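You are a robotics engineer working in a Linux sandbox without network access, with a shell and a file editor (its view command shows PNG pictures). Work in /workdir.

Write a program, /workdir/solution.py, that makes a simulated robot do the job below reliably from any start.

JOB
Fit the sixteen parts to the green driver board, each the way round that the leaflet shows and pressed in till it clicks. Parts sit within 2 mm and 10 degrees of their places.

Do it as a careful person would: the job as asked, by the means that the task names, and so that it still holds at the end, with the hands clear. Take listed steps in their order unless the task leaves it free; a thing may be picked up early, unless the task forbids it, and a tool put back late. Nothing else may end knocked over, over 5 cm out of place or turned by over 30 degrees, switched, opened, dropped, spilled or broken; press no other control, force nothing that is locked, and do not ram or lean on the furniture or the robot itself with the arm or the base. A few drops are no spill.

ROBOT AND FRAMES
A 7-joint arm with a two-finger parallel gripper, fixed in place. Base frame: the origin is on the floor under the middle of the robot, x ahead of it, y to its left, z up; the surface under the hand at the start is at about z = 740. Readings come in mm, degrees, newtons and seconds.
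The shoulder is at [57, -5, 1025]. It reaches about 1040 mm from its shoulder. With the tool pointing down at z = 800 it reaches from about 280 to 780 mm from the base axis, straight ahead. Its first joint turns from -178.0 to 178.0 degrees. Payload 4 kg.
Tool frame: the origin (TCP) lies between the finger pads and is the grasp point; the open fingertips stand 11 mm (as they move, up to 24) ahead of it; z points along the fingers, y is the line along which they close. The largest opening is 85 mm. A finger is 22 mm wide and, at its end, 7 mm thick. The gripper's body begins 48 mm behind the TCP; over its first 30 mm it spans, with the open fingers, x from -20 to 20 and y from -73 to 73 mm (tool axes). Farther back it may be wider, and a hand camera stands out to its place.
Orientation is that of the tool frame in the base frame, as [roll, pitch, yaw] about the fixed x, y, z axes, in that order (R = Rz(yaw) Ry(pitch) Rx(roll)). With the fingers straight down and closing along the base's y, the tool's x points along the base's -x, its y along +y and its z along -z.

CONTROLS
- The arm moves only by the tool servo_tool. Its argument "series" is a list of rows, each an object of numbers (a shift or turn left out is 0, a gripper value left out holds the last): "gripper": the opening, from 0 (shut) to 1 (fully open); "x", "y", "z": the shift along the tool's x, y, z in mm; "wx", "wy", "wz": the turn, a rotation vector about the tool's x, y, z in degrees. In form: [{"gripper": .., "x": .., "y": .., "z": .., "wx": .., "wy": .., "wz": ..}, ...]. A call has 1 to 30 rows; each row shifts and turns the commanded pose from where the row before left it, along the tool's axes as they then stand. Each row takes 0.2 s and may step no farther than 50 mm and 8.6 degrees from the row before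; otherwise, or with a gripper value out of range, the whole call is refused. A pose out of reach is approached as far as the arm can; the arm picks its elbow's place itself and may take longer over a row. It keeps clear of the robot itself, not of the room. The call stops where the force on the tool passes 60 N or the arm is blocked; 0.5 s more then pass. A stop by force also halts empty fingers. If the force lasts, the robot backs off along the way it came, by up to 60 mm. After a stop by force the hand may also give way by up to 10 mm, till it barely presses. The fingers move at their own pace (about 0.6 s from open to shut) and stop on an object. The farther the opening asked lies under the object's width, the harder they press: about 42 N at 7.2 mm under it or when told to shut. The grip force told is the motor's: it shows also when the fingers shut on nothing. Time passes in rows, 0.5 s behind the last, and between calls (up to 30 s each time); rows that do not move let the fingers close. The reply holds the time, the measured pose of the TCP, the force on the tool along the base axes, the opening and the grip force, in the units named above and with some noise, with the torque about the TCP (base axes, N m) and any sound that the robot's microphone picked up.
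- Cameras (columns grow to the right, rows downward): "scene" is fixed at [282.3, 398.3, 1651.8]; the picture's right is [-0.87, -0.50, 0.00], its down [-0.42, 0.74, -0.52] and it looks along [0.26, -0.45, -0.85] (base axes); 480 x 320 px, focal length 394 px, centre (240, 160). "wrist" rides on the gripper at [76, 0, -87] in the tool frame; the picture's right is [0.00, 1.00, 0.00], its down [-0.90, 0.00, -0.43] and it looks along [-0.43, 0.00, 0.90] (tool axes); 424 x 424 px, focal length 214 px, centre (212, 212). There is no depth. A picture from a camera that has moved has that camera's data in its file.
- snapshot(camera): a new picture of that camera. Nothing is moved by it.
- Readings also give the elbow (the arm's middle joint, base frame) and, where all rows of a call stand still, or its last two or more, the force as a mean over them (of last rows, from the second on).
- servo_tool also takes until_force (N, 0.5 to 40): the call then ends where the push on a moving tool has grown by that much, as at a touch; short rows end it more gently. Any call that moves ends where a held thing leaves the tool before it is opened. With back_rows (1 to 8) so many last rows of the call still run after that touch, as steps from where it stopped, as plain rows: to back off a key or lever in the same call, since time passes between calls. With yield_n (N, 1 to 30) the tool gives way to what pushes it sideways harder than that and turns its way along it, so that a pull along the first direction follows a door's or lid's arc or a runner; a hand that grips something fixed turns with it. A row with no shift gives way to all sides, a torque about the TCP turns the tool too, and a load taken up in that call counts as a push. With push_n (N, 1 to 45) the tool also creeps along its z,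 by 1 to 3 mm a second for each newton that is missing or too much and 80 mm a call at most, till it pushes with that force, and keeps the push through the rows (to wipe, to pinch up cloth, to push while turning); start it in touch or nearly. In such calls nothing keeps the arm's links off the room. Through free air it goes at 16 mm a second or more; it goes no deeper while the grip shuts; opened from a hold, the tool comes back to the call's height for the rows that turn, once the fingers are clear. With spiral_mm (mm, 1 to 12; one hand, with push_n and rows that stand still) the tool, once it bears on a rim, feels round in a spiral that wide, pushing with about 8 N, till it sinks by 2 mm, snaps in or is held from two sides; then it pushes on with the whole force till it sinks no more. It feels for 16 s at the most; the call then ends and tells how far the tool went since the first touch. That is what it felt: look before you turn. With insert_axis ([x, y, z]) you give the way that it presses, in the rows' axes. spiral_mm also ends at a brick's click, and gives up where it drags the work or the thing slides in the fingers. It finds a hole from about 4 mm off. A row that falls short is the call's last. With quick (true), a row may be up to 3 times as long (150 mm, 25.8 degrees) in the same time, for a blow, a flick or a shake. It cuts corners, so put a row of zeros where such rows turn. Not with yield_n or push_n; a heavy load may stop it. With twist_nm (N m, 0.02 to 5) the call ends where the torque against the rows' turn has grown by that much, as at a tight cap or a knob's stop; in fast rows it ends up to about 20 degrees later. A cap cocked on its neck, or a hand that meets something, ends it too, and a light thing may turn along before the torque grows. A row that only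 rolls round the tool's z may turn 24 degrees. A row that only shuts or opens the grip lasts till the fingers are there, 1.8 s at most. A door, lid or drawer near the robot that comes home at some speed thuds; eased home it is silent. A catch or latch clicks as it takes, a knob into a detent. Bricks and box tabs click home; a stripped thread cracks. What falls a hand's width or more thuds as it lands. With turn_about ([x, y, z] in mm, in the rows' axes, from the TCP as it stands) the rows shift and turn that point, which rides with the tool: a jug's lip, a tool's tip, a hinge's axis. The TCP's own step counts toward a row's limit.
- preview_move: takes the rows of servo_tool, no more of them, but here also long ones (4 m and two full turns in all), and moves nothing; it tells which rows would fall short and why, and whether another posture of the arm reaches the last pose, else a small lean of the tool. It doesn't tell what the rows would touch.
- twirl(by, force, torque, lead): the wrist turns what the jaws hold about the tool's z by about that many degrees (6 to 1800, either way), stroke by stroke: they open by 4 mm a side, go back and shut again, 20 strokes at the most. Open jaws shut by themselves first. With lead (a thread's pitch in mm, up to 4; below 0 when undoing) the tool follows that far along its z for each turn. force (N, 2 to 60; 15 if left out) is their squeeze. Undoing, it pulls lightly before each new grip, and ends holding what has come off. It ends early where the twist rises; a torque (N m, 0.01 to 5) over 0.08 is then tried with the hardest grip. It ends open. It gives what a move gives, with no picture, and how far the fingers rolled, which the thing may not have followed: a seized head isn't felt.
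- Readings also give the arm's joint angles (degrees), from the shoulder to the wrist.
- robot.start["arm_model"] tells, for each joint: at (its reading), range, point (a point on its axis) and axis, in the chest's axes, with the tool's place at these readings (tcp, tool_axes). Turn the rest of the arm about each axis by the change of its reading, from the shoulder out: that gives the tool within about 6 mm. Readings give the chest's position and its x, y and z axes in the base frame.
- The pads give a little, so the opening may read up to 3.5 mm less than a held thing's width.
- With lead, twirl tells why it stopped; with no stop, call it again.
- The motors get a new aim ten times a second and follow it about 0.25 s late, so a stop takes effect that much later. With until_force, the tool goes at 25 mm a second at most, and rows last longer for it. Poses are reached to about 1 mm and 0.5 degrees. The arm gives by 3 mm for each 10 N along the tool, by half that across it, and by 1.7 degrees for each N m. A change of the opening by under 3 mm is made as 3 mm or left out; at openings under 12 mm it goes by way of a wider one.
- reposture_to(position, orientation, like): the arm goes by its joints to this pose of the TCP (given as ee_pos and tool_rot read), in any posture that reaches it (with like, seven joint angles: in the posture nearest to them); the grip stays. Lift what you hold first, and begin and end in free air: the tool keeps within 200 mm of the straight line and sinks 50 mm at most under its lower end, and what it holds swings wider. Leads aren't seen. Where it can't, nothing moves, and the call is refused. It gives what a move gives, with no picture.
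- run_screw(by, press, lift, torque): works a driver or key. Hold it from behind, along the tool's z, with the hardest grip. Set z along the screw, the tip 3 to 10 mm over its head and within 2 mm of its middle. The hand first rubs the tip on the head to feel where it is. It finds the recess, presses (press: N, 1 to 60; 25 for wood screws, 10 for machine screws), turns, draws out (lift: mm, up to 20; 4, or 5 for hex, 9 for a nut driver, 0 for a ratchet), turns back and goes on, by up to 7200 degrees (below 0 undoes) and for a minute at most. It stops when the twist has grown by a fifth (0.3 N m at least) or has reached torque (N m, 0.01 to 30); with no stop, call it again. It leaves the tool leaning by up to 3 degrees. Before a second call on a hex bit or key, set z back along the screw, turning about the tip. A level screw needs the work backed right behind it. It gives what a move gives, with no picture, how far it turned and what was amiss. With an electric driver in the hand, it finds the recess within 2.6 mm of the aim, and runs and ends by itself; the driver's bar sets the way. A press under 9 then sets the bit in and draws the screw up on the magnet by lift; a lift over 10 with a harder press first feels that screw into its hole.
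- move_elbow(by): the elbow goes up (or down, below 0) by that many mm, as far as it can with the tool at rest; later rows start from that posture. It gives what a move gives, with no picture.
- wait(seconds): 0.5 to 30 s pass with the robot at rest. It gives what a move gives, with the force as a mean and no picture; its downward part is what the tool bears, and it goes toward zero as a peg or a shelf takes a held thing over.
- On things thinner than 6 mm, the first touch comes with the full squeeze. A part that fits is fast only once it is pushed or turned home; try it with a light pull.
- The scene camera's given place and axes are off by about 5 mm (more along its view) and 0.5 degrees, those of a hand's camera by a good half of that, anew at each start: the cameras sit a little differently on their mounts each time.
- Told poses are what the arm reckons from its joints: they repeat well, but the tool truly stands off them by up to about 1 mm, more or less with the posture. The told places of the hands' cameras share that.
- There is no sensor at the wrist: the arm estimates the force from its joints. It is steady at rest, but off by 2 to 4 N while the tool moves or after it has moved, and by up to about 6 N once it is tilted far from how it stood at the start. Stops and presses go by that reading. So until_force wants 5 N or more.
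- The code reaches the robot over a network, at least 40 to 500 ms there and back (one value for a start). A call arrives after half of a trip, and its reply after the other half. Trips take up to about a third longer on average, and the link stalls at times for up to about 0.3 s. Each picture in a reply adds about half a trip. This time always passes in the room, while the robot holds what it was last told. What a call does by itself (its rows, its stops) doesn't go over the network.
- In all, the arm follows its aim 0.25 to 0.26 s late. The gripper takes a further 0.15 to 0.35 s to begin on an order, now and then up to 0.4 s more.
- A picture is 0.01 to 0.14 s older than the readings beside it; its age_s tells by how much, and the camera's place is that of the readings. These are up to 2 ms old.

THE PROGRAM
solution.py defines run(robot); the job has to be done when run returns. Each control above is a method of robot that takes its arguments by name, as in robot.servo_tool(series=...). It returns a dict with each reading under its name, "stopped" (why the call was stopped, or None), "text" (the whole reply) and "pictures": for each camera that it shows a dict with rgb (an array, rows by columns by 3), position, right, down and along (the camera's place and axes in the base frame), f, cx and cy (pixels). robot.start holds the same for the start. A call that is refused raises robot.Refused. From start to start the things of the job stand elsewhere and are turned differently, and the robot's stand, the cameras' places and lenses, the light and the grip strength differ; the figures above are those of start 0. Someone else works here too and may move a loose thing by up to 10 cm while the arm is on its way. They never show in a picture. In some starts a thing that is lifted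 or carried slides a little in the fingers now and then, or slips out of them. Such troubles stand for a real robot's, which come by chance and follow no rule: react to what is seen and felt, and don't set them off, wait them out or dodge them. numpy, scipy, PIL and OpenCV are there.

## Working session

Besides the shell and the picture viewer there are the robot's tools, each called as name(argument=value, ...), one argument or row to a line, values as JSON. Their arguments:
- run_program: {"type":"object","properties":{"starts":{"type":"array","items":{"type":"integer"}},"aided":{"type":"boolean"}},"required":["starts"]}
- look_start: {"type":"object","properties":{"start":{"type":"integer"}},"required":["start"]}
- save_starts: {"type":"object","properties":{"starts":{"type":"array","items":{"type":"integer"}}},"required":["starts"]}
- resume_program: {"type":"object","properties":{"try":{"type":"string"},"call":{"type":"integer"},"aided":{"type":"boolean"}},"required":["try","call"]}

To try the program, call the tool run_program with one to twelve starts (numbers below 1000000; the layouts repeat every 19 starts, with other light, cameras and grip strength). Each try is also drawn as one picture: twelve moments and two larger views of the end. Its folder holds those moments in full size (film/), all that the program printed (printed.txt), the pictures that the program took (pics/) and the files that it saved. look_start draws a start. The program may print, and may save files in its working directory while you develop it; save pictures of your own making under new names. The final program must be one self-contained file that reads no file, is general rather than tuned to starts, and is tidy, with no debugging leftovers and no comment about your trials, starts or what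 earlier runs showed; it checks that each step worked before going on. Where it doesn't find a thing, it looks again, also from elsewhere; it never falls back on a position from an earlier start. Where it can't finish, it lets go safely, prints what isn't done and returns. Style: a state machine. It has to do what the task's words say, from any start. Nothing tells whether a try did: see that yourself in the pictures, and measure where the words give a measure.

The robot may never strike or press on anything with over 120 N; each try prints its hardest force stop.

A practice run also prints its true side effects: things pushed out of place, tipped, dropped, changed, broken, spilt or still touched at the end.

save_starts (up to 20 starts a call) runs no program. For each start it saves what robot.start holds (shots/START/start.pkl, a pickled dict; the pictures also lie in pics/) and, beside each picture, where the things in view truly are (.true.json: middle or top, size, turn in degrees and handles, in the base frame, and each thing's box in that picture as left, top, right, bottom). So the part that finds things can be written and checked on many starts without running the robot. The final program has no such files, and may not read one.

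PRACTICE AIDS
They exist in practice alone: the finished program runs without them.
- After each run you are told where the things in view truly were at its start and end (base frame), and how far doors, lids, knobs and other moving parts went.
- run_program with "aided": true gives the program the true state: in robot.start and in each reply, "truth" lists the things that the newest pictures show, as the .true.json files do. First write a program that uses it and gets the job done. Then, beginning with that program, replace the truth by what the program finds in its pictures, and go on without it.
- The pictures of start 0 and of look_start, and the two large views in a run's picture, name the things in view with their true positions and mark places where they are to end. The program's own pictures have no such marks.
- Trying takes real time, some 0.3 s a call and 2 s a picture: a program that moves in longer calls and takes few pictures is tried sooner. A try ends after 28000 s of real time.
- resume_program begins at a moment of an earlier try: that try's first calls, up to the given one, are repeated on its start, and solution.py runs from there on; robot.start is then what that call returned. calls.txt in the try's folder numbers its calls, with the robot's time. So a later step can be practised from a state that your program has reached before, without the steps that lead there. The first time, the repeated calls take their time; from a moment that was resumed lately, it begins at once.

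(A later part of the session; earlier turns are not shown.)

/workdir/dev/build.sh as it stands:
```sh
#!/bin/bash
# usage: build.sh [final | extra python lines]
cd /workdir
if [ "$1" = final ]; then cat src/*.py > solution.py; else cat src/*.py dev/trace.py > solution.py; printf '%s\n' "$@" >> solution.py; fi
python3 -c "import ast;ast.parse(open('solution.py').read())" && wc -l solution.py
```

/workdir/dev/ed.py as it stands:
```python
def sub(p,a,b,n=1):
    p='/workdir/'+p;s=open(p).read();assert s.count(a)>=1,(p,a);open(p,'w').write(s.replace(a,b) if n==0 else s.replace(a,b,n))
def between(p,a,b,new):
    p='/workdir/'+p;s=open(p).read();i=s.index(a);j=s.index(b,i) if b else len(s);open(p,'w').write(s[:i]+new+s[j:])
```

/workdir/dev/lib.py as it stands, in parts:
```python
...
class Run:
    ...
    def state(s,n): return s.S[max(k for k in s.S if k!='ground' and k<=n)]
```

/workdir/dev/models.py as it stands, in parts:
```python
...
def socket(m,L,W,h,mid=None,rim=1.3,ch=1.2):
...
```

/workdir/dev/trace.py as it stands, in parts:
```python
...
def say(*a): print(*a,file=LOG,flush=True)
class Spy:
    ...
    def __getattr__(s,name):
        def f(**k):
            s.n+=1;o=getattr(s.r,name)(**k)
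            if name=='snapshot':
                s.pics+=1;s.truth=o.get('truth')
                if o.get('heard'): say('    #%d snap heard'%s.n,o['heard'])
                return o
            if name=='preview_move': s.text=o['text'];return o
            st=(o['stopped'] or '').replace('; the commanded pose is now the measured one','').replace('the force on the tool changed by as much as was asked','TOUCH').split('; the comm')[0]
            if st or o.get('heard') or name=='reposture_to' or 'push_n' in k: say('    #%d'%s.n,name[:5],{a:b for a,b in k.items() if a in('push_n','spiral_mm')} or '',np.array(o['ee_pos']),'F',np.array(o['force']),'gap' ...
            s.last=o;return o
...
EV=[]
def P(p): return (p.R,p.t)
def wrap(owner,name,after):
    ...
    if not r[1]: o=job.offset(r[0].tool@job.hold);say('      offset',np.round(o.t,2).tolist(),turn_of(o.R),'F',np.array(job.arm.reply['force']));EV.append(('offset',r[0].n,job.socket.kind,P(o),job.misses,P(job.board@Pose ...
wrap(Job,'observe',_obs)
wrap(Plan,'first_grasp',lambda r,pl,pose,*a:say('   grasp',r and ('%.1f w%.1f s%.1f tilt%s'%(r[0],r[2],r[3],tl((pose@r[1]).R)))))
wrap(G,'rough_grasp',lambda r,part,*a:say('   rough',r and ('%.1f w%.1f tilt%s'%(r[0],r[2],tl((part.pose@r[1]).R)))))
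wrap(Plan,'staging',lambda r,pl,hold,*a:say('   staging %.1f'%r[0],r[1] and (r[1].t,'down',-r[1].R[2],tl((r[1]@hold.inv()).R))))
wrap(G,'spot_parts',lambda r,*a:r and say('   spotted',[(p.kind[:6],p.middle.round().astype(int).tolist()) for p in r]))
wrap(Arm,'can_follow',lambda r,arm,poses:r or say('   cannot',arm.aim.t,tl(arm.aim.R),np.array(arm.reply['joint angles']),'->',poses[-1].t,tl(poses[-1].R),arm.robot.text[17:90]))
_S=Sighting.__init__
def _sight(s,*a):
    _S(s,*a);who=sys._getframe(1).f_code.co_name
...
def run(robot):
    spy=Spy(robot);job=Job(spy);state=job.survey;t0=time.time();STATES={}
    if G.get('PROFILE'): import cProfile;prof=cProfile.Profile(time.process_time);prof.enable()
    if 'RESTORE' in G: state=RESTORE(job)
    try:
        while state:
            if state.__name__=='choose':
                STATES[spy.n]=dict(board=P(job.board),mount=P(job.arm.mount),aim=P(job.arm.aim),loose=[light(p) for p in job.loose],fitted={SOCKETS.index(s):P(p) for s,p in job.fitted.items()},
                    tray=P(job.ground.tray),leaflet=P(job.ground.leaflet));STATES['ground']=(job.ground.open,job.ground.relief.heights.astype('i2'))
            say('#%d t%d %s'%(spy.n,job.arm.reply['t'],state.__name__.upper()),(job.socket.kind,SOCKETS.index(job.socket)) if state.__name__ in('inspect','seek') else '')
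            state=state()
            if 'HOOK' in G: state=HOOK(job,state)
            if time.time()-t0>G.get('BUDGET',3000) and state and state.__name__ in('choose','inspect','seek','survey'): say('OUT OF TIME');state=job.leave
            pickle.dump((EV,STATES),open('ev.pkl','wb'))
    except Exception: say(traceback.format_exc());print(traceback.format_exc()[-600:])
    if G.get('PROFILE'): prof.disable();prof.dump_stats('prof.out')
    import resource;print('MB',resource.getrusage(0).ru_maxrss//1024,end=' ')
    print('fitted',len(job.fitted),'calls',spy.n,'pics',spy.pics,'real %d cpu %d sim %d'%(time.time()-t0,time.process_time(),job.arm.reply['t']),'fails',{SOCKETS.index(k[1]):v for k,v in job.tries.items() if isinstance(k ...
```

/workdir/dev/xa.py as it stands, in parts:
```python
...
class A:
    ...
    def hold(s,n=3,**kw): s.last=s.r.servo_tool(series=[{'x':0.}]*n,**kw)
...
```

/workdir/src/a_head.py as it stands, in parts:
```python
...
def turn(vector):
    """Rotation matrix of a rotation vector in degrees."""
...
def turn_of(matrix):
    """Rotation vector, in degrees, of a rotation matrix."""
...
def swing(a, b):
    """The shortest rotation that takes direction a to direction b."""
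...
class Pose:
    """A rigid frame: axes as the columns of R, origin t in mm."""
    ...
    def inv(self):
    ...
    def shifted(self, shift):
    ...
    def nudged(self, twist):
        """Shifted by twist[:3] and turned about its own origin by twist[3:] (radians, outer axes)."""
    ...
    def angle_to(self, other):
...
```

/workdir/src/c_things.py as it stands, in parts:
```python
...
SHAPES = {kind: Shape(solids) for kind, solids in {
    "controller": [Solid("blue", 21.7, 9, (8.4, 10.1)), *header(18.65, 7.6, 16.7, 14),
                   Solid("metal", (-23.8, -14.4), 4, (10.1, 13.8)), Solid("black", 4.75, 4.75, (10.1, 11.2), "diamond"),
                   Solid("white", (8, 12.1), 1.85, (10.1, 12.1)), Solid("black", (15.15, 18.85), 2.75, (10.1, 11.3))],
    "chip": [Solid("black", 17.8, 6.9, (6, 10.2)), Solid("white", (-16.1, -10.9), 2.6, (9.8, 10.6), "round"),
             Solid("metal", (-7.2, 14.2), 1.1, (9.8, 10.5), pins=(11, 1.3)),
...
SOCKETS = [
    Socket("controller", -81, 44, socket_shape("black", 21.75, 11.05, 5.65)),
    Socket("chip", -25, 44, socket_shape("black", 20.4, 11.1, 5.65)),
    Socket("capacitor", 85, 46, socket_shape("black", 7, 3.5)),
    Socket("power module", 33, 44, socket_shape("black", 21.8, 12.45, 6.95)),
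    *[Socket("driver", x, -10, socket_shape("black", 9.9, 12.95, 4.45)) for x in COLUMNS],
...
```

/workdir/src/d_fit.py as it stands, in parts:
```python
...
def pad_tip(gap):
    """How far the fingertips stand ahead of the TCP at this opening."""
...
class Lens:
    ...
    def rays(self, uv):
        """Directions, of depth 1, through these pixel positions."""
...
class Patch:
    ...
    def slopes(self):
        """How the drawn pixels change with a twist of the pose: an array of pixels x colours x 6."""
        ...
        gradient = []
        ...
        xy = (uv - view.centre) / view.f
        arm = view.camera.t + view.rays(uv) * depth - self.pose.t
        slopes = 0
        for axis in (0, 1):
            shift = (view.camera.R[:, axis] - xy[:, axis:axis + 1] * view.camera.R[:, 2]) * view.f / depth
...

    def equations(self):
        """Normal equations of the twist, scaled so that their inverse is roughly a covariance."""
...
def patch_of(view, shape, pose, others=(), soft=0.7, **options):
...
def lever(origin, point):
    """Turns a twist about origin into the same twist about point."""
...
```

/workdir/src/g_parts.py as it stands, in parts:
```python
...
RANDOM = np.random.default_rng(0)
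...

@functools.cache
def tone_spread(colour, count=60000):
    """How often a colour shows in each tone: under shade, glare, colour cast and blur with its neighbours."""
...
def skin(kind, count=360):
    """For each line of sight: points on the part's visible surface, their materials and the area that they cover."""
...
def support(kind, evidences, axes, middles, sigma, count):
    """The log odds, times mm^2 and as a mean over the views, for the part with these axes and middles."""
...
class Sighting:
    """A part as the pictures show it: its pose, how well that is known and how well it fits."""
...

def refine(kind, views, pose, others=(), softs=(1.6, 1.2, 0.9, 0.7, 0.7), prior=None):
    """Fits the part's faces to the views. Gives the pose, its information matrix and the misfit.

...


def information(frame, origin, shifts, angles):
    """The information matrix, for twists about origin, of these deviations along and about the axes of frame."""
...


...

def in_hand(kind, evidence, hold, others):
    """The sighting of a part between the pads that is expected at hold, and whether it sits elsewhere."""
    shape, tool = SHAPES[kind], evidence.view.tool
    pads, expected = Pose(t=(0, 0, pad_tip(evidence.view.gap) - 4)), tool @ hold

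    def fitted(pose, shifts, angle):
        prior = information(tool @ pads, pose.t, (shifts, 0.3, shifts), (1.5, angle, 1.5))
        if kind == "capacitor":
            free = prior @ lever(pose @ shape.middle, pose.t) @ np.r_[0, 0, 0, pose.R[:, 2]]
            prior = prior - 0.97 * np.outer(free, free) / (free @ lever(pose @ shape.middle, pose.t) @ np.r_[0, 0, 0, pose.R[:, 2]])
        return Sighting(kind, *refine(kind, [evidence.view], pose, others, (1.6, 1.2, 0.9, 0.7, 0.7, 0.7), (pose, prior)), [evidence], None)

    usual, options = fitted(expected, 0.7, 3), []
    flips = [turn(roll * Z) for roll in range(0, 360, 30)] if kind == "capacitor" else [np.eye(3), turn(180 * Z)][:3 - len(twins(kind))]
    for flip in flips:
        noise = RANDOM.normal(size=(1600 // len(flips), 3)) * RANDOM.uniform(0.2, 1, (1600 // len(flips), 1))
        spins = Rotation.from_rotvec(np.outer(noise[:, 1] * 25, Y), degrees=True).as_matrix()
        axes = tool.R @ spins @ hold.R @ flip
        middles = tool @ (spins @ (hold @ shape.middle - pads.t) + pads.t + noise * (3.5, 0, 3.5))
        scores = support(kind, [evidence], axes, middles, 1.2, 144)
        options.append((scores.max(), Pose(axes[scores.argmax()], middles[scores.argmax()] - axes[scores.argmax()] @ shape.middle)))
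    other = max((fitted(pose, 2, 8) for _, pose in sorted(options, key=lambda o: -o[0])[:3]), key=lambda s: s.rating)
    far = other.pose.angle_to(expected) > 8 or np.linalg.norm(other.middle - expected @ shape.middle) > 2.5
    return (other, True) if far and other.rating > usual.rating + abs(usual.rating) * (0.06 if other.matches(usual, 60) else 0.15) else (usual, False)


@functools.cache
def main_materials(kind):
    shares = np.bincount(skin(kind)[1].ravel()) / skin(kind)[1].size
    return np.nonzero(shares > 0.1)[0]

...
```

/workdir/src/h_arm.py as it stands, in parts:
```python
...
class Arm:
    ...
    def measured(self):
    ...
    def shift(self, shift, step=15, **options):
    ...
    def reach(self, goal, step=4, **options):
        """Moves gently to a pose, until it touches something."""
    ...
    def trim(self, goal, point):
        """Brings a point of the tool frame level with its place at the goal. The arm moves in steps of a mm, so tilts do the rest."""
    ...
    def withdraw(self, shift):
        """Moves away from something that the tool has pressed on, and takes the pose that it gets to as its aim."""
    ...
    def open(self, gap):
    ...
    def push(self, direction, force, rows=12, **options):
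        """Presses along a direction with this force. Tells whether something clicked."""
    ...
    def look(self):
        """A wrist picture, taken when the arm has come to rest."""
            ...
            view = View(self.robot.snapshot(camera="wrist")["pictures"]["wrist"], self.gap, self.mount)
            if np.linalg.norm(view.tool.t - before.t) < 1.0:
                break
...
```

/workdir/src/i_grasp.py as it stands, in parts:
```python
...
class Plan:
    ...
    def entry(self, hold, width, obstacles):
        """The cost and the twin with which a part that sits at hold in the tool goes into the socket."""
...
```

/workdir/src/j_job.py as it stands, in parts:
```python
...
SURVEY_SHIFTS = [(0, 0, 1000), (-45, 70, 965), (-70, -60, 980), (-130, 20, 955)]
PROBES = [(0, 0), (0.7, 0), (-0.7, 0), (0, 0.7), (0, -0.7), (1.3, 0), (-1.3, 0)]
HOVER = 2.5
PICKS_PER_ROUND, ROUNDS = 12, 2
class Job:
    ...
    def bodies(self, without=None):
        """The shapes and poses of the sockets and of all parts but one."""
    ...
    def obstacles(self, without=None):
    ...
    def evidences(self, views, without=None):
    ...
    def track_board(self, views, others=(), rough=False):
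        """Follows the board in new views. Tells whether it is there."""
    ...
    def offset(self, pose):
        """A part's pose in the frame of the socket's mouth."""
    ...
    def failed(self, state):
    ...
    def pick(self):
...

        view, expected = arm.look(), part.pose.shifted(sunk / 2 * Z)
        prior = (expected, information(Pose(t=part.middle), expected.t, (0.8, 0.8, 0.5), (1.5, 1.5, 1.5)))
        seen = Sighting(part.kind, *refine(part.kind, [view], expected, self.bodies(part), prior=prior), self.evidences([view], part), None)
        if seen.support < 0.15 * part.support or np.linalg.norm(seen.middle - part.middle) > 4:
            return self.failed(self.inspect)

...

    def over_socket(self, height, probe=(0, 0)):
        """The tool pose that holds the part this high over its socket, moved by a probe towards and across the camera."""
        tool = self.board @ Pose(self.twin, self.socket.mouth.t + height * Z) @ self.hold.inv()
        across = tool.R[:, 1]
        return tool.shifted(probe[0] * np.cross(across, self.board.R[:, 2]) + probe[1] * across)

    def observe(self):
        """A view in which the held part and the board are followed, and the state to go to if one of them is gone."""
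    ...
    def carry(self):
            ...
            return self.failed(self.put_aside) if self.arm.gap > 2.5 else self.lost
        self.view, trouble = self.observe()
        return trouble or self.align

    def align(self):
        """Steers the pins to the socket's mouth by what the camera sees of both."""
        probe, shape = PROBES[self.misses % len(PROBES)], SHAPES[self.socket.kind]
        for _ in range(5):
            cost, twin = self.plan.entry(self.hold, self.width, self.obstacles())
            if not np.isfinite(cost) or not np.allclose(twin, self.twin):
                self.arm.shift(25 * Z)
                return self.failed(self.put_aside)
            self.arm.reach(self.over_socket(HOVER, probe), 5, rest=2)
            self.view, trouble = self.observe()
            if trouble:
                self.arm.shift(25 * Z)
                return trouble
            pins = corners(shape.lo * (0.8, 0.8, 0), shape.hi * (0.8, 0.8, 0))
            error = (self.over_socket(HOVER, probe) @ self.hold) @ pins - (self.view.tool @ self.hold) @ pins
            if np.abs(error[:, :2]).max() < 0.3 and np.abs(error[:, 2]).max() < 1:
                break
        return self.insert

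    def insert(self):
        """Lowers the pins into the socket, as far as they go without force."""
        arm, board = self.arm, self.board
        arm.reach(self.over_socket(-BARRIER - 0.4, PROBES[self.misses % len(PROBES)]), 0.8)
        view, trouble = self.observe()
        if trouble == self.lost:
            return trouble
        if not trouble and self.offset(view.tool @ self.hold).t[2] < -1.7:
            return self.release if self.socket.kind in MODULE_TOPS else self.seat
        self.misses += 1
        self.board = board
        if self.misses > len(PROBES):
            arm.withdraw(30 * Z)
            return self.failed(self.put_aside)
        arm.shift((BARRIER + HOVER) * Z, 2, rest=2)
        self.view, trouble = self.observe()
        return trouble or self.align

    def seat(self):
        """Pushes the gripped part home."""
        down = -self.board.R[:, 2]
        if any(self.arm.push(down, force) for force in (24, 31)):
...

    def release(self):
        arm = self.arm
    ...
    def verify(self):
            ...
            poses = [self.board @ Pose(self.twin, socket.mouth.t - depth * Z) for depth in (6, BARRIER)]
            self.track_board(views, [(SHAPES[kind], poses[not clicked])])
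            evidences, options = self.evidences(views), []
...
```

```bash
cd /workdir
python3 - <<'E'
exec(open('dev/ed.py').read())
p='src/g_parts.py'
between(p,'def refine(','def information(','''def refine(kind, views, pose, others=(), softs=(1.6, 1.2, 0.9, 0.7, 0.7), prior=None, wary=False):
    """Fits the part's faces to the views. Gives the pose, its information matrix and the misfit.

    prior is a pose and its information matrix, for twists about that pose's origin.
    A wary fit does not trust what a view tells about distance and lean, which shading falsifies.
    """
    for soft in softs:
        matrix, vector, misfits = np.diag([0.3] * 3 + [60.0] * 3), np.zeros(6), []
        if prior:
            matrix = matrix + prior[1]
            vector += prior[1] @ np.r_[prior[0].t - pose.t, np.radians(turn_of(prior[0].R @ pose.R.T))]
        for view in views:
            if patch := patch_of(view, SHAPES[kind], pose, others, soft, stiffness=1 + 3 * soft ** 2):
                a, b = patch.equations()
                if wary:
                    sight = Pose(swing(Z, patch.centre - view.camera.t), patch.centre)
                    damping = np.eye(6) + a @ np.linalg.inv(information(sight, pose.t, (0.1, 0.1, 3), (5, 5, 0.5)))
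                    a, b = np.linalg.solve(damping, a), np.linalg.solve(damping, b)
                matrix, vector = matrix + a, vector + b
                misfits.append(patch.misfit)
        pose = pose.nudged(np.linalg.solve(matrix, vector))
    return pose, matrix, float(np.mean(misfits or [9]))


''')
between(p,'def in_hand(','@functools.cache\ndef main_materials','''def in_hand(kind, evidence, hold, others):
    """The sighting of a part between the pads that is expected at hold, and whether it sits elsewhere."""
    shape, view, tool = SHAPES[kind], evidence.view, evidence.view.tool
    pads, expected = Pose(t=(0, 0, pad_tip(view.gap) - 4)), tool @ hold

    def fitted(pose, shift, slide, angle, wary):
        spread = np.linalg.inv(information(tool @ pads, pose.t, (shift, 0.3, shift), (1, angle, 1)))
        sliding = np.r_[slide * (Z - tool.R[2, 1] * tool.R[:, 1]), 0, 0, 0]
        rolling = lever(pose @ shape.middle, pose.t) @ np.r_[0, 0, 0, pose.R[:, 2]] * 0.15 * (kind == "capacitor")
        prior = (pose, np.linalg.inv(spread + np.outer(sliding, sliding) + np.outer(rolling, rolling)))
        return Sighting(kind, *refine(kind, [view], pose, others, (1.6, 1.2, 0.9, 0.7, 0.7, 0.7), prior, wary), [evidence], None)

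    near, options = fitted(expected, 1, 1, 4, False), []
    flips = [turn(roll * Z) for roll in range(0, 360, 30)] if kind == "capacitor" else [np.eye(3)]
    for flip in flips:
        noise = RANDOM.normal(size=(1600 // len(flips), 3)) * RANDOM.uniform(0.2, 1, (1600 // len(flips), 1))
        spins = Rotation.from_rotvec(np.outer(noise[:, 1] * 25, Y), degrees=True).as_matrix()
        axes = tool.R @ spins @ hold.R @ flip
        middles = tool @ (spins @ (hold @ shape.middle - pads.t) + pads.t + noise * (3.5, 0, 3.5))
        scores = support(kind, [evidence], axes, middles, 1.2, 144)
        options.append((scores.max(), Pose(axes[scores.argmax()], middles[scores.argmax()] - axes[scores.argmax()] @ shape.middle)))
    best = max((fitted(pose, 2, 2, 8, False) for _, pose in sorted(options, key=lambda o: -o[0])[:3]), key=lambda s: s.rating)
    if best.rating < near.rating + 0.15 * max(abs(near.rating), 0.5 * skin(kind)[2].mean()) or best.misfit > near.misfit:
        best = near
    if best.pose.angle_to(expected) > 11 or np.linalg.norm(best.middle - expected @ shape.middle) > 5:
        return best, True
    return fitted(expected, 0.3, 1.2, 1.2, True), False


''')
p='src/d_fit.py'
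sub(p,'''        arm = view.camera.t + view.rays(uv) * depth - self.pose.t
''','''        arm = view.camera.t + view.rays(uv) * depth - self.pose.t
        self.centre = self.pose.t + arm.mean(0)
''')
p='src/j_job.py'
sub(p,'''        view, expected = arm.look(), part.pose.shifted(sunk / 2 * Z)
        prior = (expected, information(Pose(t=part.middle), expected.t, (0.8, 0.8, 0.5), (1.5, 1.5, 1.5)))
        seen = Sighting(part.kind, *refine(part.kind, [view], expected, self.bodies(part), prior=prior), self.evidences([view], part), None)
''','''        view, expected = arm.look(), part.pose.shifted(sunk * Z)
        prior = (expected, information(Pose(t=part.middle), expected.t, (0.5, 0.5, 0.35), (0.8, 0.8, 1)))
        seen = Sighting(part.kind, *refine(part.kind, [view], expected, self.bodies(part), prior=prior, wary=True), self.evidences([view], part), None)
''')
between(p,'    def align(self):','    def release(self):','''    def align(self):
        """Steers the pins over the socket's mouth by what the camera sees of both."""
        probe = PROBES[self.misses % len(PROBES)]
        for _ in range(4):
            cost, twin = self.plan.entry(self.hold, self.width, self.obstacles())
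            if not np.isfinite(cost) or not np.allclose(twin, self.twin):
                self.arm.shift(25 * Z)
                return self.failed(self.put_aside)
            self.arm.reach(self.over_socket(HOVER, probe), 5, rest=2)
            view, trouble = self.observe()
            if trouble:
                self.arm.shift(25 * Z)
                return trouble
            goal = self.over_socket(HOVER, probe)
            if np.linalg.norm(goal.t - view.tool.t) < 2 and goal.angle_to(view.tool) < 2:
                break
        self.arm.trim(goal, self.hold.t)
        return self.insert

    def insert(self):
        """Presses lightly, then a little harder, and feels whether the pins sink into the socket."""
        arm, down = self.arm, -self.board.R[:, 2]
        arm.shift((HOVER - 1.5) * down, 1.5, rest=0)
        clicked = arm.push(down, 5, 8)
        start = arm.aim.t
        clicked = clicked or arm.push(down, 15, 8)
        if not clicked and (arm.aim.t - start) @ down < 1.2:
            arm.push(down, 5, 6)
            clicked = arm.push(down, 20, 10, spiral_mm=2.5)
        self.tries["clicked", self.socket] = clicked
        return self.seat

    def seat(self):
        """Pushes the gripped part home."""
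        arm, down = self.arm, -self.board.R[:, 2]
        self.tries["clicked", self.socket] = self.tries["clicked", self.socket] or any(arm.push(down, force) for force in (24, 31))
        arm.push(down, 2, 8)
        if self.tries["clicked", self.socket]:
            return self.release
        board = self.board
        view, trouble = self.observe()
        if trouble == self.lost:
            return trouble
        if not trouble and self.offset(view.tool @ self.hold).t[2] < -2.4:
            return self.release
        self.misses += 1
        self.board = board
        arm.withdraw(14 * Z)
        if self.misses >= len(PROBES):
            return self.failed(self.put_aside)
        return self.observe()[1] or self.align

''')
sub(p,'''        across = tool.R[:, 1]
        return tool.shifted(probe[0] * np.cross(across, self.board.R[:, 2]) + probe[1] * across)
''','''        return tool.shifted(probe * self.board.R[:, self.socket.shape.hi[:2].argmax()])
''')
sub(p,'probe=(0, 0)):','probe=0):')
sub(p,'moved by a probe towards and across the camera','moved by a probe along it')
sub(p,'PROBES = [(0, 0), (0.7, 0), (-0.7, 0), (0, 0.7), (0, -0.7), (1.3, 0), (-1.3, 0)]\nHOVER = 2.5','PROBES = [0, 1.3, -1.3, 0]\nHOVER = 4.5')
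sub(p,'self.view, trouble = self.observe()\n        return trouble or self.align\n\n    def align','return self.observe()[1] or self.align\n\n    def align')
sub(p,'''            self.track_board(views, [(SHAPES[kind], poses[not clicked])])''','''            self.track_board(views, [(SHAPES[kind], poses[not clicked])])''')
p='src/h_arm.py'
sub(p,'''            if np.linalg.norm(view.tool.t - before.t) < 1.0:''','''            if np.linalg.norm(view.tool.t - before.t) < 0.7 and view.tool.angle_to(before) < 0.5:''')
E
cat > dev/x_scan.py <<'E'
def scan(job):
    arm=job.arm;hold=job.hold;so=job.socket;B=job.board;kind=so.kind;down=-B.R[:,2];res=[]
    def o(): return ((B@so.mouth).inv()@(arm.measured()@hold)).t
    for dx,dy in ((1.3,0),(-1.3,0),(0,1.3),(0,-1.3),(0,3.4)):
        g=B@Pose(job.twin,so.mouth.t+(dx,dy,4.5))@hold.inv();arm.reach(g,3,rest=2);arm.trim(g,hold.t);h=o()
        arm.shift(3*down,1.5,rest=0);c=arm.push(down,5,8);a=o();c=c or arm.push(down,9,6);b=o();v=arm.look();t=min(arm.robot.truth,key=lambda x:np.linalg.norm(np.array(x['centre'])-v.tool@hold@SHAPES[kind].middle))
        say('   scan',h[:2],'5N',a,'9N',b,t['foot_top_z'],t['tilt'],'CLICK' if c else '');EV.append(('scan',v.n,kind,h,a,b,P(hold),P(B)))
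        if c: job.tries['clicked',so]=1;return job.seat
        arm.push(down,1,6);arm.withdraw(6*Z)
    return job.observe()[1] or job.align
def HOOK(job,state):
    n=state and state.__name__
    if n=='weigh': EV.append(('prior',job.arm.robot.n,job.socket.kind,P(job.gripped)))
    if n=='insert' and job.tries['scanned',job.socket.kind]<1+(job.socket.kind in('driver','plug','relay')) and not job.tries['scanned',job.socket]:
        job.tries['scanned',job.socket.kind]+=1;job.tries['scanned',job.socket]=1
        f=lambda:scan(job);f.__name__='scan';return f
    return state
E
python3 - <<'E'
exec(open('/workdir/dev/ed.py').read())
p='/workdir/dev/trace.py'
sub(p,"or name=='reposture_to' or 'push_n' in k: say(","or name=='reposture_to': say(")
sub(p,"wrap(Job,'observe',_obs)","""wrap(Job,'observe',_obs)
def _push(r,arm,d,F,*a,**k):
    j=JOB[0];who=sys._getframe(2).f_code.co_name
    if who=='scan': return
    o=j.offset(arm.aim@j.hold) if j.hold else None;T=arm.reply.get('truth') or [];m=j.board@j.socket.mouth.t;t=T and min((x for x in T if 'board' not in x['name']),key=lambda x:np.linalg.norm(np.array(x['centre'])-m),default=None);b=[x['tilt'] for x in T if x['name']=='driver board']
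    say('   #%d push %d'%(arm.robot.n,F),'spiral' if k else '',*((o.t,turn_of(o.R)) if o else (arm.aim.t-m,)),'F',np.array(arm.reply['force']),*((t['foot_top_z'][0],t['tilt'],b) if t else ()),'CLICK' if r else '')
    if o: EV.append(('push',arm.robot.n,j.socket.kind,F,P(arm.aim),P(j.hold),P(j.board),r,SOCKETS.index(j.socket),T))
wrap(Arm,'push',_push);JOB=[]""")
sub(p,"state=job.survey;t0","JOB.append(job);state=job.survey;t0")
E
dev/build.sh "BUDGET=1500" "$(cat dev/x_scan.py)"
```

```text
2196 solution.pyTraceback (most recent call last):
  File "<stdin>", line 3, in <module>
  File "<string>", line 2, in sub
FileNotFoundError: [Errno 2] No such file or directory: '/workdir//workdir/dev/trace.py'
```

run_program(
  starts=[3,9,11,8],
  aided=true,
)

```text
start 3: the program ran to its end; ended at 1246 s after 896 calls; force stops 0; side effects: none; picture: runs/026_start3/film.png
truly, at the start (base frame, mm): driver board middle [642.0, 37.0, 761.0], turned 178.0 degrees; controller module middle [767.0, 169.0, 756.0], turned -102.0 degrees; pulse timer chip middle [851.0, 312.0, 745.0], turned 81.0 degrees; power module middle [769.0, -152.0, 764.0], turned -71.0 degrees; capacitor middle [623.0, -94.0, 763.0], turned -178.0 degrees; motor driver middle [693.0, 166.0, 759.0], turned 30.0 degrees; terminal plug middle [531.0, 160.0, 759.0], turned 72.0 degrees; motor driver middle [634.0, 413.0, 759.0], turned 157.0 degrees; terminal plug middle [516.0, 283.0, 759.0], turned 43.0 degrees; motor driver middle [494.0, 325.0, 750.0], turned -169.0 degrees; terminal plug middle [611.0, 355.0, 765.0], turned -173.0 degrees; motor driver middle [572.0, 332.0, 765.0], turned -165.0 degrees; terminal plug middle [574.0, 408.0, 757.0], turned 68.0 degrees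; relay middle [721.0, -102.0, 771.0], turned 49.0 degrees; red fuse middle [685.0, -277.0, 751.0], turned -172.0 degrees; relay middle [751.0, -327.0, 746.0], turned -87.0 degrees
truly, at the end (base frame, mm): driver board middle [643.0, 37.0, 761.0], turned 178.0 degrees; controller module middle [724.0, -10.0, 774.0], turned 178.0 degrees; pulse timer chip middle [667.0, -8.0, 773.0], turned 178.0 degrees; power module middle [609.0, -6.0, 777.0], turned 178.0 degrees; capacitor middle [557.0, -6.0, 782.0], turned -178.0 degrees; motor driver middle [693.0, 166.0, 759.0], turned 30.0 degrees; terminal plug middle [531.0, 160.0, 759.0], turned 72.0 degrees; motor driver middle [634.0, 413.0, 759.0], turned 157.0 degrees; terminal plug middle [516.0, 283.0, 759.0], turned 43.0 degrees; motor driver middle [494.0, 325.0, 750.0], turned -169.0 degrees; terminal plug middle [611.0, 355.0, 765.0], turned -173.0 degrees; motor driver middle [574.0, 274.0, 765.0], turned -166.0 degrees; terminal plug middle [574.0, 408.0, 757.0], turned 68.0 degrees; relay middle [721.0, -102.0, 771.0], turned 49.0 degrees; relay middle [751.0, -327.0, 746.0], turned -87.0 degrees; driver project board middle [655.0, 65.0, 751.0], turned -90.0 degrees
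Not fitted: chip, driver, driver, driver, driver, plug, plug, plug, plug, yellow fuse, red fuse, relay, relay.
MB 430 fitted 3 calls 896 pics 218 real 1542 cpu 113 sim 1245 fails {0: 1, 1: 1, 3: 1}

start 9: the program ran to its end; ended at 1262 s after 945 calls; force stops 0; side effects: none; picture: runs/026_start9/film.png
truly, at the start (base frame, mm): driver board middle [620.0, 142.0, 761.0], turned -14.0 degrees; controller module middle [729.0, 317.0, 759.0], turned 177.0 degrees; pulse timer chip middle [789.0, 414.0, 754.0], turned 124.0 degrees; power module middle [774.0, -38.0, 763.0], turned -9.0 degrees; capacitor middle [520.0, -62.0, 757.0], turned -153.0 degrees; motor driver middle [788.0, 311.0, 759.0], turned 158.0 degrees; terminal plug middle [637.0, 302.0, 757.0], turned 108.0 degrees; motor driver middle [799.0, 545.0, 747.0], turned 61.0 degrees; terminal plug middle [560.0, 504.0, 757.0], turned -85.0 degrees; motor driver middle [516.0, 462.0, 759.0], turned -44.0 degrees; terminal plug middle [617.0, 403.0, 765.0], turned 37.0 degrees; motor driver middle [620.0, 443.0, 765.0], turned 97.0 degrees; terminal plug middle [482.0, 348.0, 750.0], turned 172.0 degrees; relay middle [790.0, 64.0, 765.0], turned -175.0 degrees; red fuse middle [583.0, -9.0, 757.0], turned -57.0 degrees; relay middle [574.0, -215.0, 746.0], turned -122.0 degrees
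truly, at the end (base frame, mm): driver board middle [621.0, 142.0, 761.0], turned -15.0 degrees; controller module middle [552.0, 206.0, 774.0], turned -15.0 degrees; pulse timer chip middle [387.0, 364.0, 745.0], turned 1.0 degrees; power module middle [387.0, 364.0, 760.0], turned -16.0 degrees; capacitor middle [715.0, 166.0, 782.0], turned -15.0 degrees; motor driver middle [788.0, 311.0, 759.0], turned 158.0 degrees; terminal plug middle [637.0, 302.0, 757.0], turned 108.0 degrees; motor driver middle [799.0, 545.0, 747.0], turned 61.0 degrees; terminal plug middle [560.0, 505.0, 757.0], turned -85.0 degrees; motor driver middle [516.0, 462.0, 759.0], turned -44.0 degrees; terminal plug middle [617.0, 403.0, 765.0], turned 37.0 degrees; motor driver middle [620.0, 443.0, 765.0], turned 97.0 degrees; terminal plug middle [482.0, 348.0, 750.0], turned 172.0 degrees; relay middle [790.0, 64.0, 765.0], turned -175.0 degrees; red fuse middle [583.0, -9.0, 757.0], turned -57.0 degrees; relay middle [574.0, -215.0, 746.0], turned -122.0 degrees
Not fitted: chip, power module, driver, driver, driver, driver, plug, plug, plug, plug, yellow fuse, red fuse, relay, relay.
MB 384 fitted 2 calls 945 pics 288 real 1693 cpu 134 sim 1261 fails {0: 1, 1: 1, 3: 1}

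start 11: the program ran to its end; ended at 1559 s after 979 calls; force stops 0; side effects: none; picture: runs/026_start11/film.png
truly, at the start (base frame, mm): driver board middle [590.0, 86.0, 761.0], turned -90.0 degrees; controller module middle [773.0, 16.0, 756.0], turned 93.0 degrees; pulse timer chip middle [696.0, 295.0, 760.0], turned 168.0 degrees; power module middle [770.0, -80.0, 759.0], turned 9.0 degrees; capacitor middle [828.0, -281.0, 748.0], turned 177.0 degrees; motor driver middle [735.0, 12.0, 759.0], turned -17.0 degrees; terminal plug middle [640.0, 234.0, 765.0], turned -115.0 degrees; motor driver middle [792.0, 378.0, 759.0], turned -149.0 degrees; terminal plug middle [593.0, 407.0, 755.0], turned 0.0 degrees; motor driver middle [527.0, 258.0, 759.0], turned -144.0 degrees; terminal plug middle [614.0, 456.0, 750.0], turned 133.0 degrees; motor driver middle [440.0, 320.0, 747.0], turned 118.0 degrees; terminal plug middle [615.0, 316.0, 765.0], turned 180.0 degrees; relay middle [705.0, 60.0, 765.0], turned -125.0 degrees; red fuse middle [703.0, -256.0, 758.0], turned 0.0 degrees; relay middle [529.0, -119.0, 765.0], turned -90.0 degrees
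truly, at the end (base frame, mm): driver board middle [590.0, 86.0, 761.0], turned -90.0 degrees; controller module middle [634.0, 169.0, 774.0], turned -90.0 degrees; power module middle [635.0, 54.0, 777.0], turned -90.0 degrees; capacitor middle [637.0, 2.0, 782.0], turned -92.0 degrees; motor driver middle [735.0, 12.0, 759.0], turned -17.0 degrees; terminal plug middle [640.0, 234.0, 765.0], turned -115.0 degrees; motor driver middle [792.0, 378.0, 759.0], turned -149.0 degrees; terminal plug middle [593.0, 407.0, 755.0], turned 0.0 degrees; motor driver middle [527.0, 258.0, 759.0], turned -144.0 degrees; terminal plug middle [614.0, 456.0, 750.0], turned 133.0 degrees; terminal plug middle [615.0, 316.0, 765.0], turned 180.0 degrees; relay middle [705.0, 60.0, 765.0], turned -125.0 degrees; red fuse middle [703.0, -256.0, 758.0], turned 0.0 degrees; relay middle [529.0, -119.0, 765.0], turned -90.0 degrees; yellow fuse middle [673.0, -178.0, 757.0], turned 93.0 degrees; driver project board middle [655.0, 65.0, 751.0], turned -90.0 degrees
Not fitted: chip, driver, driver, driver, driver, plug, plug, plug, plug, yellow fuse, red fuse, relay, relay.
MB 423 fitted 3 calls 979 pics 277 real 1787 cpu 166 sim 1558 fails {1: 4, 2: 1}

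start 8: the program ran to its end; ended at 1369 s after 843 calls; force stops 0; side effects: none; picture: runs/026_start8/film.png
truly, at the start (base frame, mm): driver board middle [597.0, -60.0, 760.0], turned 180.0 degrees; controller module middle [757.0, 51.0, 756.0], turned -165.0 degrees; pulse timer chip middle [640.0, 63.0, 754.0], turned 172.0 degrees; power module middle [767.0, -61.0, 759.0], turned -139.0 degrees; capacitor middle [480.0, -268.0, 748.0], turned 176.0 degrees; motor driver middle [831.0, 92.0, 747.0], turned 179.0 degrees; terminal plug middle [565.0, 163.0, 759.0], turned 143.0 degrees; motor driver middle [797.0, 308.0, 759.0], turned -72.0 degrees; terminal plug middle [604.0, 286.0, 765.0], turned 79.0 degrees; motor driver middle [590.0, 198.0, 765.0], turned -68.0 degrees; terminal plug middle [571.0, 301.0, 765.0], turned 146.0 degrees; motor driver middle [531.0, 287.0, 759.0], turned -106.0 degrees; terminal plug middle [577.0, 359.0, 759.0], turned -7.0 degrees; relay middle [756.0, -162.0, 771.0], turned -1.0 degrees; red fuse middle [568.0, -174.0, 751.0], turned -115.0 degrees; relay middle [629.0, -354.0, 746.0], turned 11.0 degrees
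truly, at the end (base frame, mm): driver board middle [598.0, -60.0, 760.0], turned 180.0 degrees; controller module middle [682.0, -104.0, 773.0], turned 180.0 degrees; pulse timer chip middle [625.0, -104.0, 771.0], turned 180.0 degrees; power module middle [566.0, -104.0, 776.0], turned 179.0 degrees; capacitor middle [515.0, -106.0, 780.0], turned -175.0 degrees; motor driver middle [688.0, -50.0, 777.0], turned -180.0 degrees; motor driver middle [797.0, 308.0, 759.0], turned -72.0 degrees; terminal plug middle [604.0, 286.0, 765.0], turned 79.0 degrees; motor driver middle [590.0, 198.0, 765.0], turned -68.0 degrees; terminal plug middle [571.0, 301.0, 765.0], turned 146.0 degrees; motor driver middle [531.0, 287.0, 759.0], turned -106.0 degrees; terminal plug middle [577.0, 359.0, 759.0], turned -7.0 degrees; relay middle [756.0, -162.0, 771.0], turned -1.0 degrees; red fuse middle [569.0, -174.0, 751.0], turned -115.0 degrees; relay middle [629.0, -354.0, 746.0], turned 11.0 degrees; yellow fuse middle [534.0, -321.0, 751.0], turned 140.0 degrees
Not fitted: driver, driver, driver, plug, plug, plug, plug, yellow fuse, red fuse, relay, relay.
MB 433 fitted 5 calls 843 pics 204 real 1615 cpu 61 sim 1369 fails {2: 1}
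```

```bash
cd /workdir; wc -l src/*.py dev/trace.py; ls runs/026_start8
```

```text
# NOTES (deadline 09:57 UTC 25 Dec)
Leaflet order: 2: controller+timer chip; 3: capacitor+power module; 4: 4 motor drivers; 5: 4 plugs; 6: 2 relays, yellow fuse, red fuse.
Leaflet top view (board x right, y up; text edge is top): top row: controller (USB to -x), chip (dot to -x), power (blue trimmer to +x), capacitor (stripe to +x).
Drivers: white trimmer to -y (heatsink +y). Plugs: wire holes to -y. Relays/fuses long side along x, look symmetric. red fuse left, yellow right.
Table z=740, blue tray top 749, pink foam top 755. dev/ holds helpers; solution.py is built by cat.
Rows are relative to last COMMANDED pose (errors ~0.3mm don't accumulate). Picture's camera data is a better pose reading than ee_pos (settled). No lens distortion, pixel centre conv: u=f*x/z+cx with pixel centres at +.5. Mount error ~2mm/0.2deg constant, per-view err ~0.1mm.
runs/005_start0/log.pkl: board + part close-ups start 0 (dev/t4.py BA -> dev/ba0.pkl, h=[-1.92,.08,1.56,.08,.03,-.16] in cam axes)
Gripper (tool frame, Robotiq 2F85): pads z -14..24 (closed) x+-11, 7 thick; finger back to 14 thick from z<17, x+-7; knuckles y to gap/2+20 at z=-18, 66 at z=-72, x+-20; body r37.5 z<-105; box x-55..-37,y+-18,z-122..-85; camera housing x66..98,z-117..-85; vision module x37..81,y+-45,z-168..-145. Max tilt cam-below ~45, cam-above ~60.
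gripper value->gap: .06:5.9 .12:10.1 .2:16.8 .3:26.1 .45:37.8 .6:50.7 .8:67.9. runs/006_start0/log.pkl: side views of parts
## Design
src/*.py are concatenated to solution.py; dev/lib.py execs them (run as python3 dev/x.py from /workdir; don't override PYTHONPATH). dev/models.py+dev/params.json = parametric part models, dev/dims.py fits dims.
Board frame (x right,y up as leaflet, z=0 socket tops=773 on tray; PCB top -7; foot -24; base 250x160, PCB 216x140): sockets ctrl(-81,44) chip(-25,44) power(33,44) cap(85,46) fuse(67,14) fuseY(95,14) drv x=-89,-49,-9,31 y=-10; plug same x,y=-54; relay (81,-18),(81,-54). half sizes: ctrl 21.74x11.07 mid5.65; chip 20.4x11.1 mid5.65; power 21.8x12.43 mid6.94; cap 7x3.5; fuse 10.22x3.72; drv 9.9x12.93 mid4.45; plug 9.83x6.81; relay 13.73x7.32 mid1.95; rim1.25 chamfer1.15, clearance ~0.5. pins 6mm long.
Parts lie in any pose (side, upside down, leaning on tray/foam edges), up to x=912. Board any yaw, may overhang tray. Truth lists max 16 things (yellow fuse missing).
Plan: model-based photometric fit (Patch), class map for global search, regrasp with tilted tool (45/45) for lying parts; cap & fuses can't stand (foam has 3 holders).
IK posture() in src/g_arm.py matches robot to 2deg; reposture_to(like=) works (20deg/s, settles). Servo line lags ~2-3mm at reply when arm is stretched. Keep prints SHORT in runs (tool output echoes them); write logs to files. ~3 min real per 75 pictures.
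Tray 700x300 with 2 pink pads fixed; glare can whiten parts. Dataset runs (dev/e5.py, load(dir) in dev/lib.py): runs/007_*, 008_*, 009_*.
    82 src/a_head.py
   129 src/b_shape.py
    85 src/c_things.py
   183 src/d_fit.py
   135 src/e_board.py
   120 src/f_ground.py
   347 src/g_parts.py
   278 src/h_arm.py
   260 src/i_grasp.py
   482 src/j_job.py
    77 dev/trace.py
  2178 total
calls.txt
ev.pkl
film
film.png
pics
printed.txt
solution.py
x.txt
```

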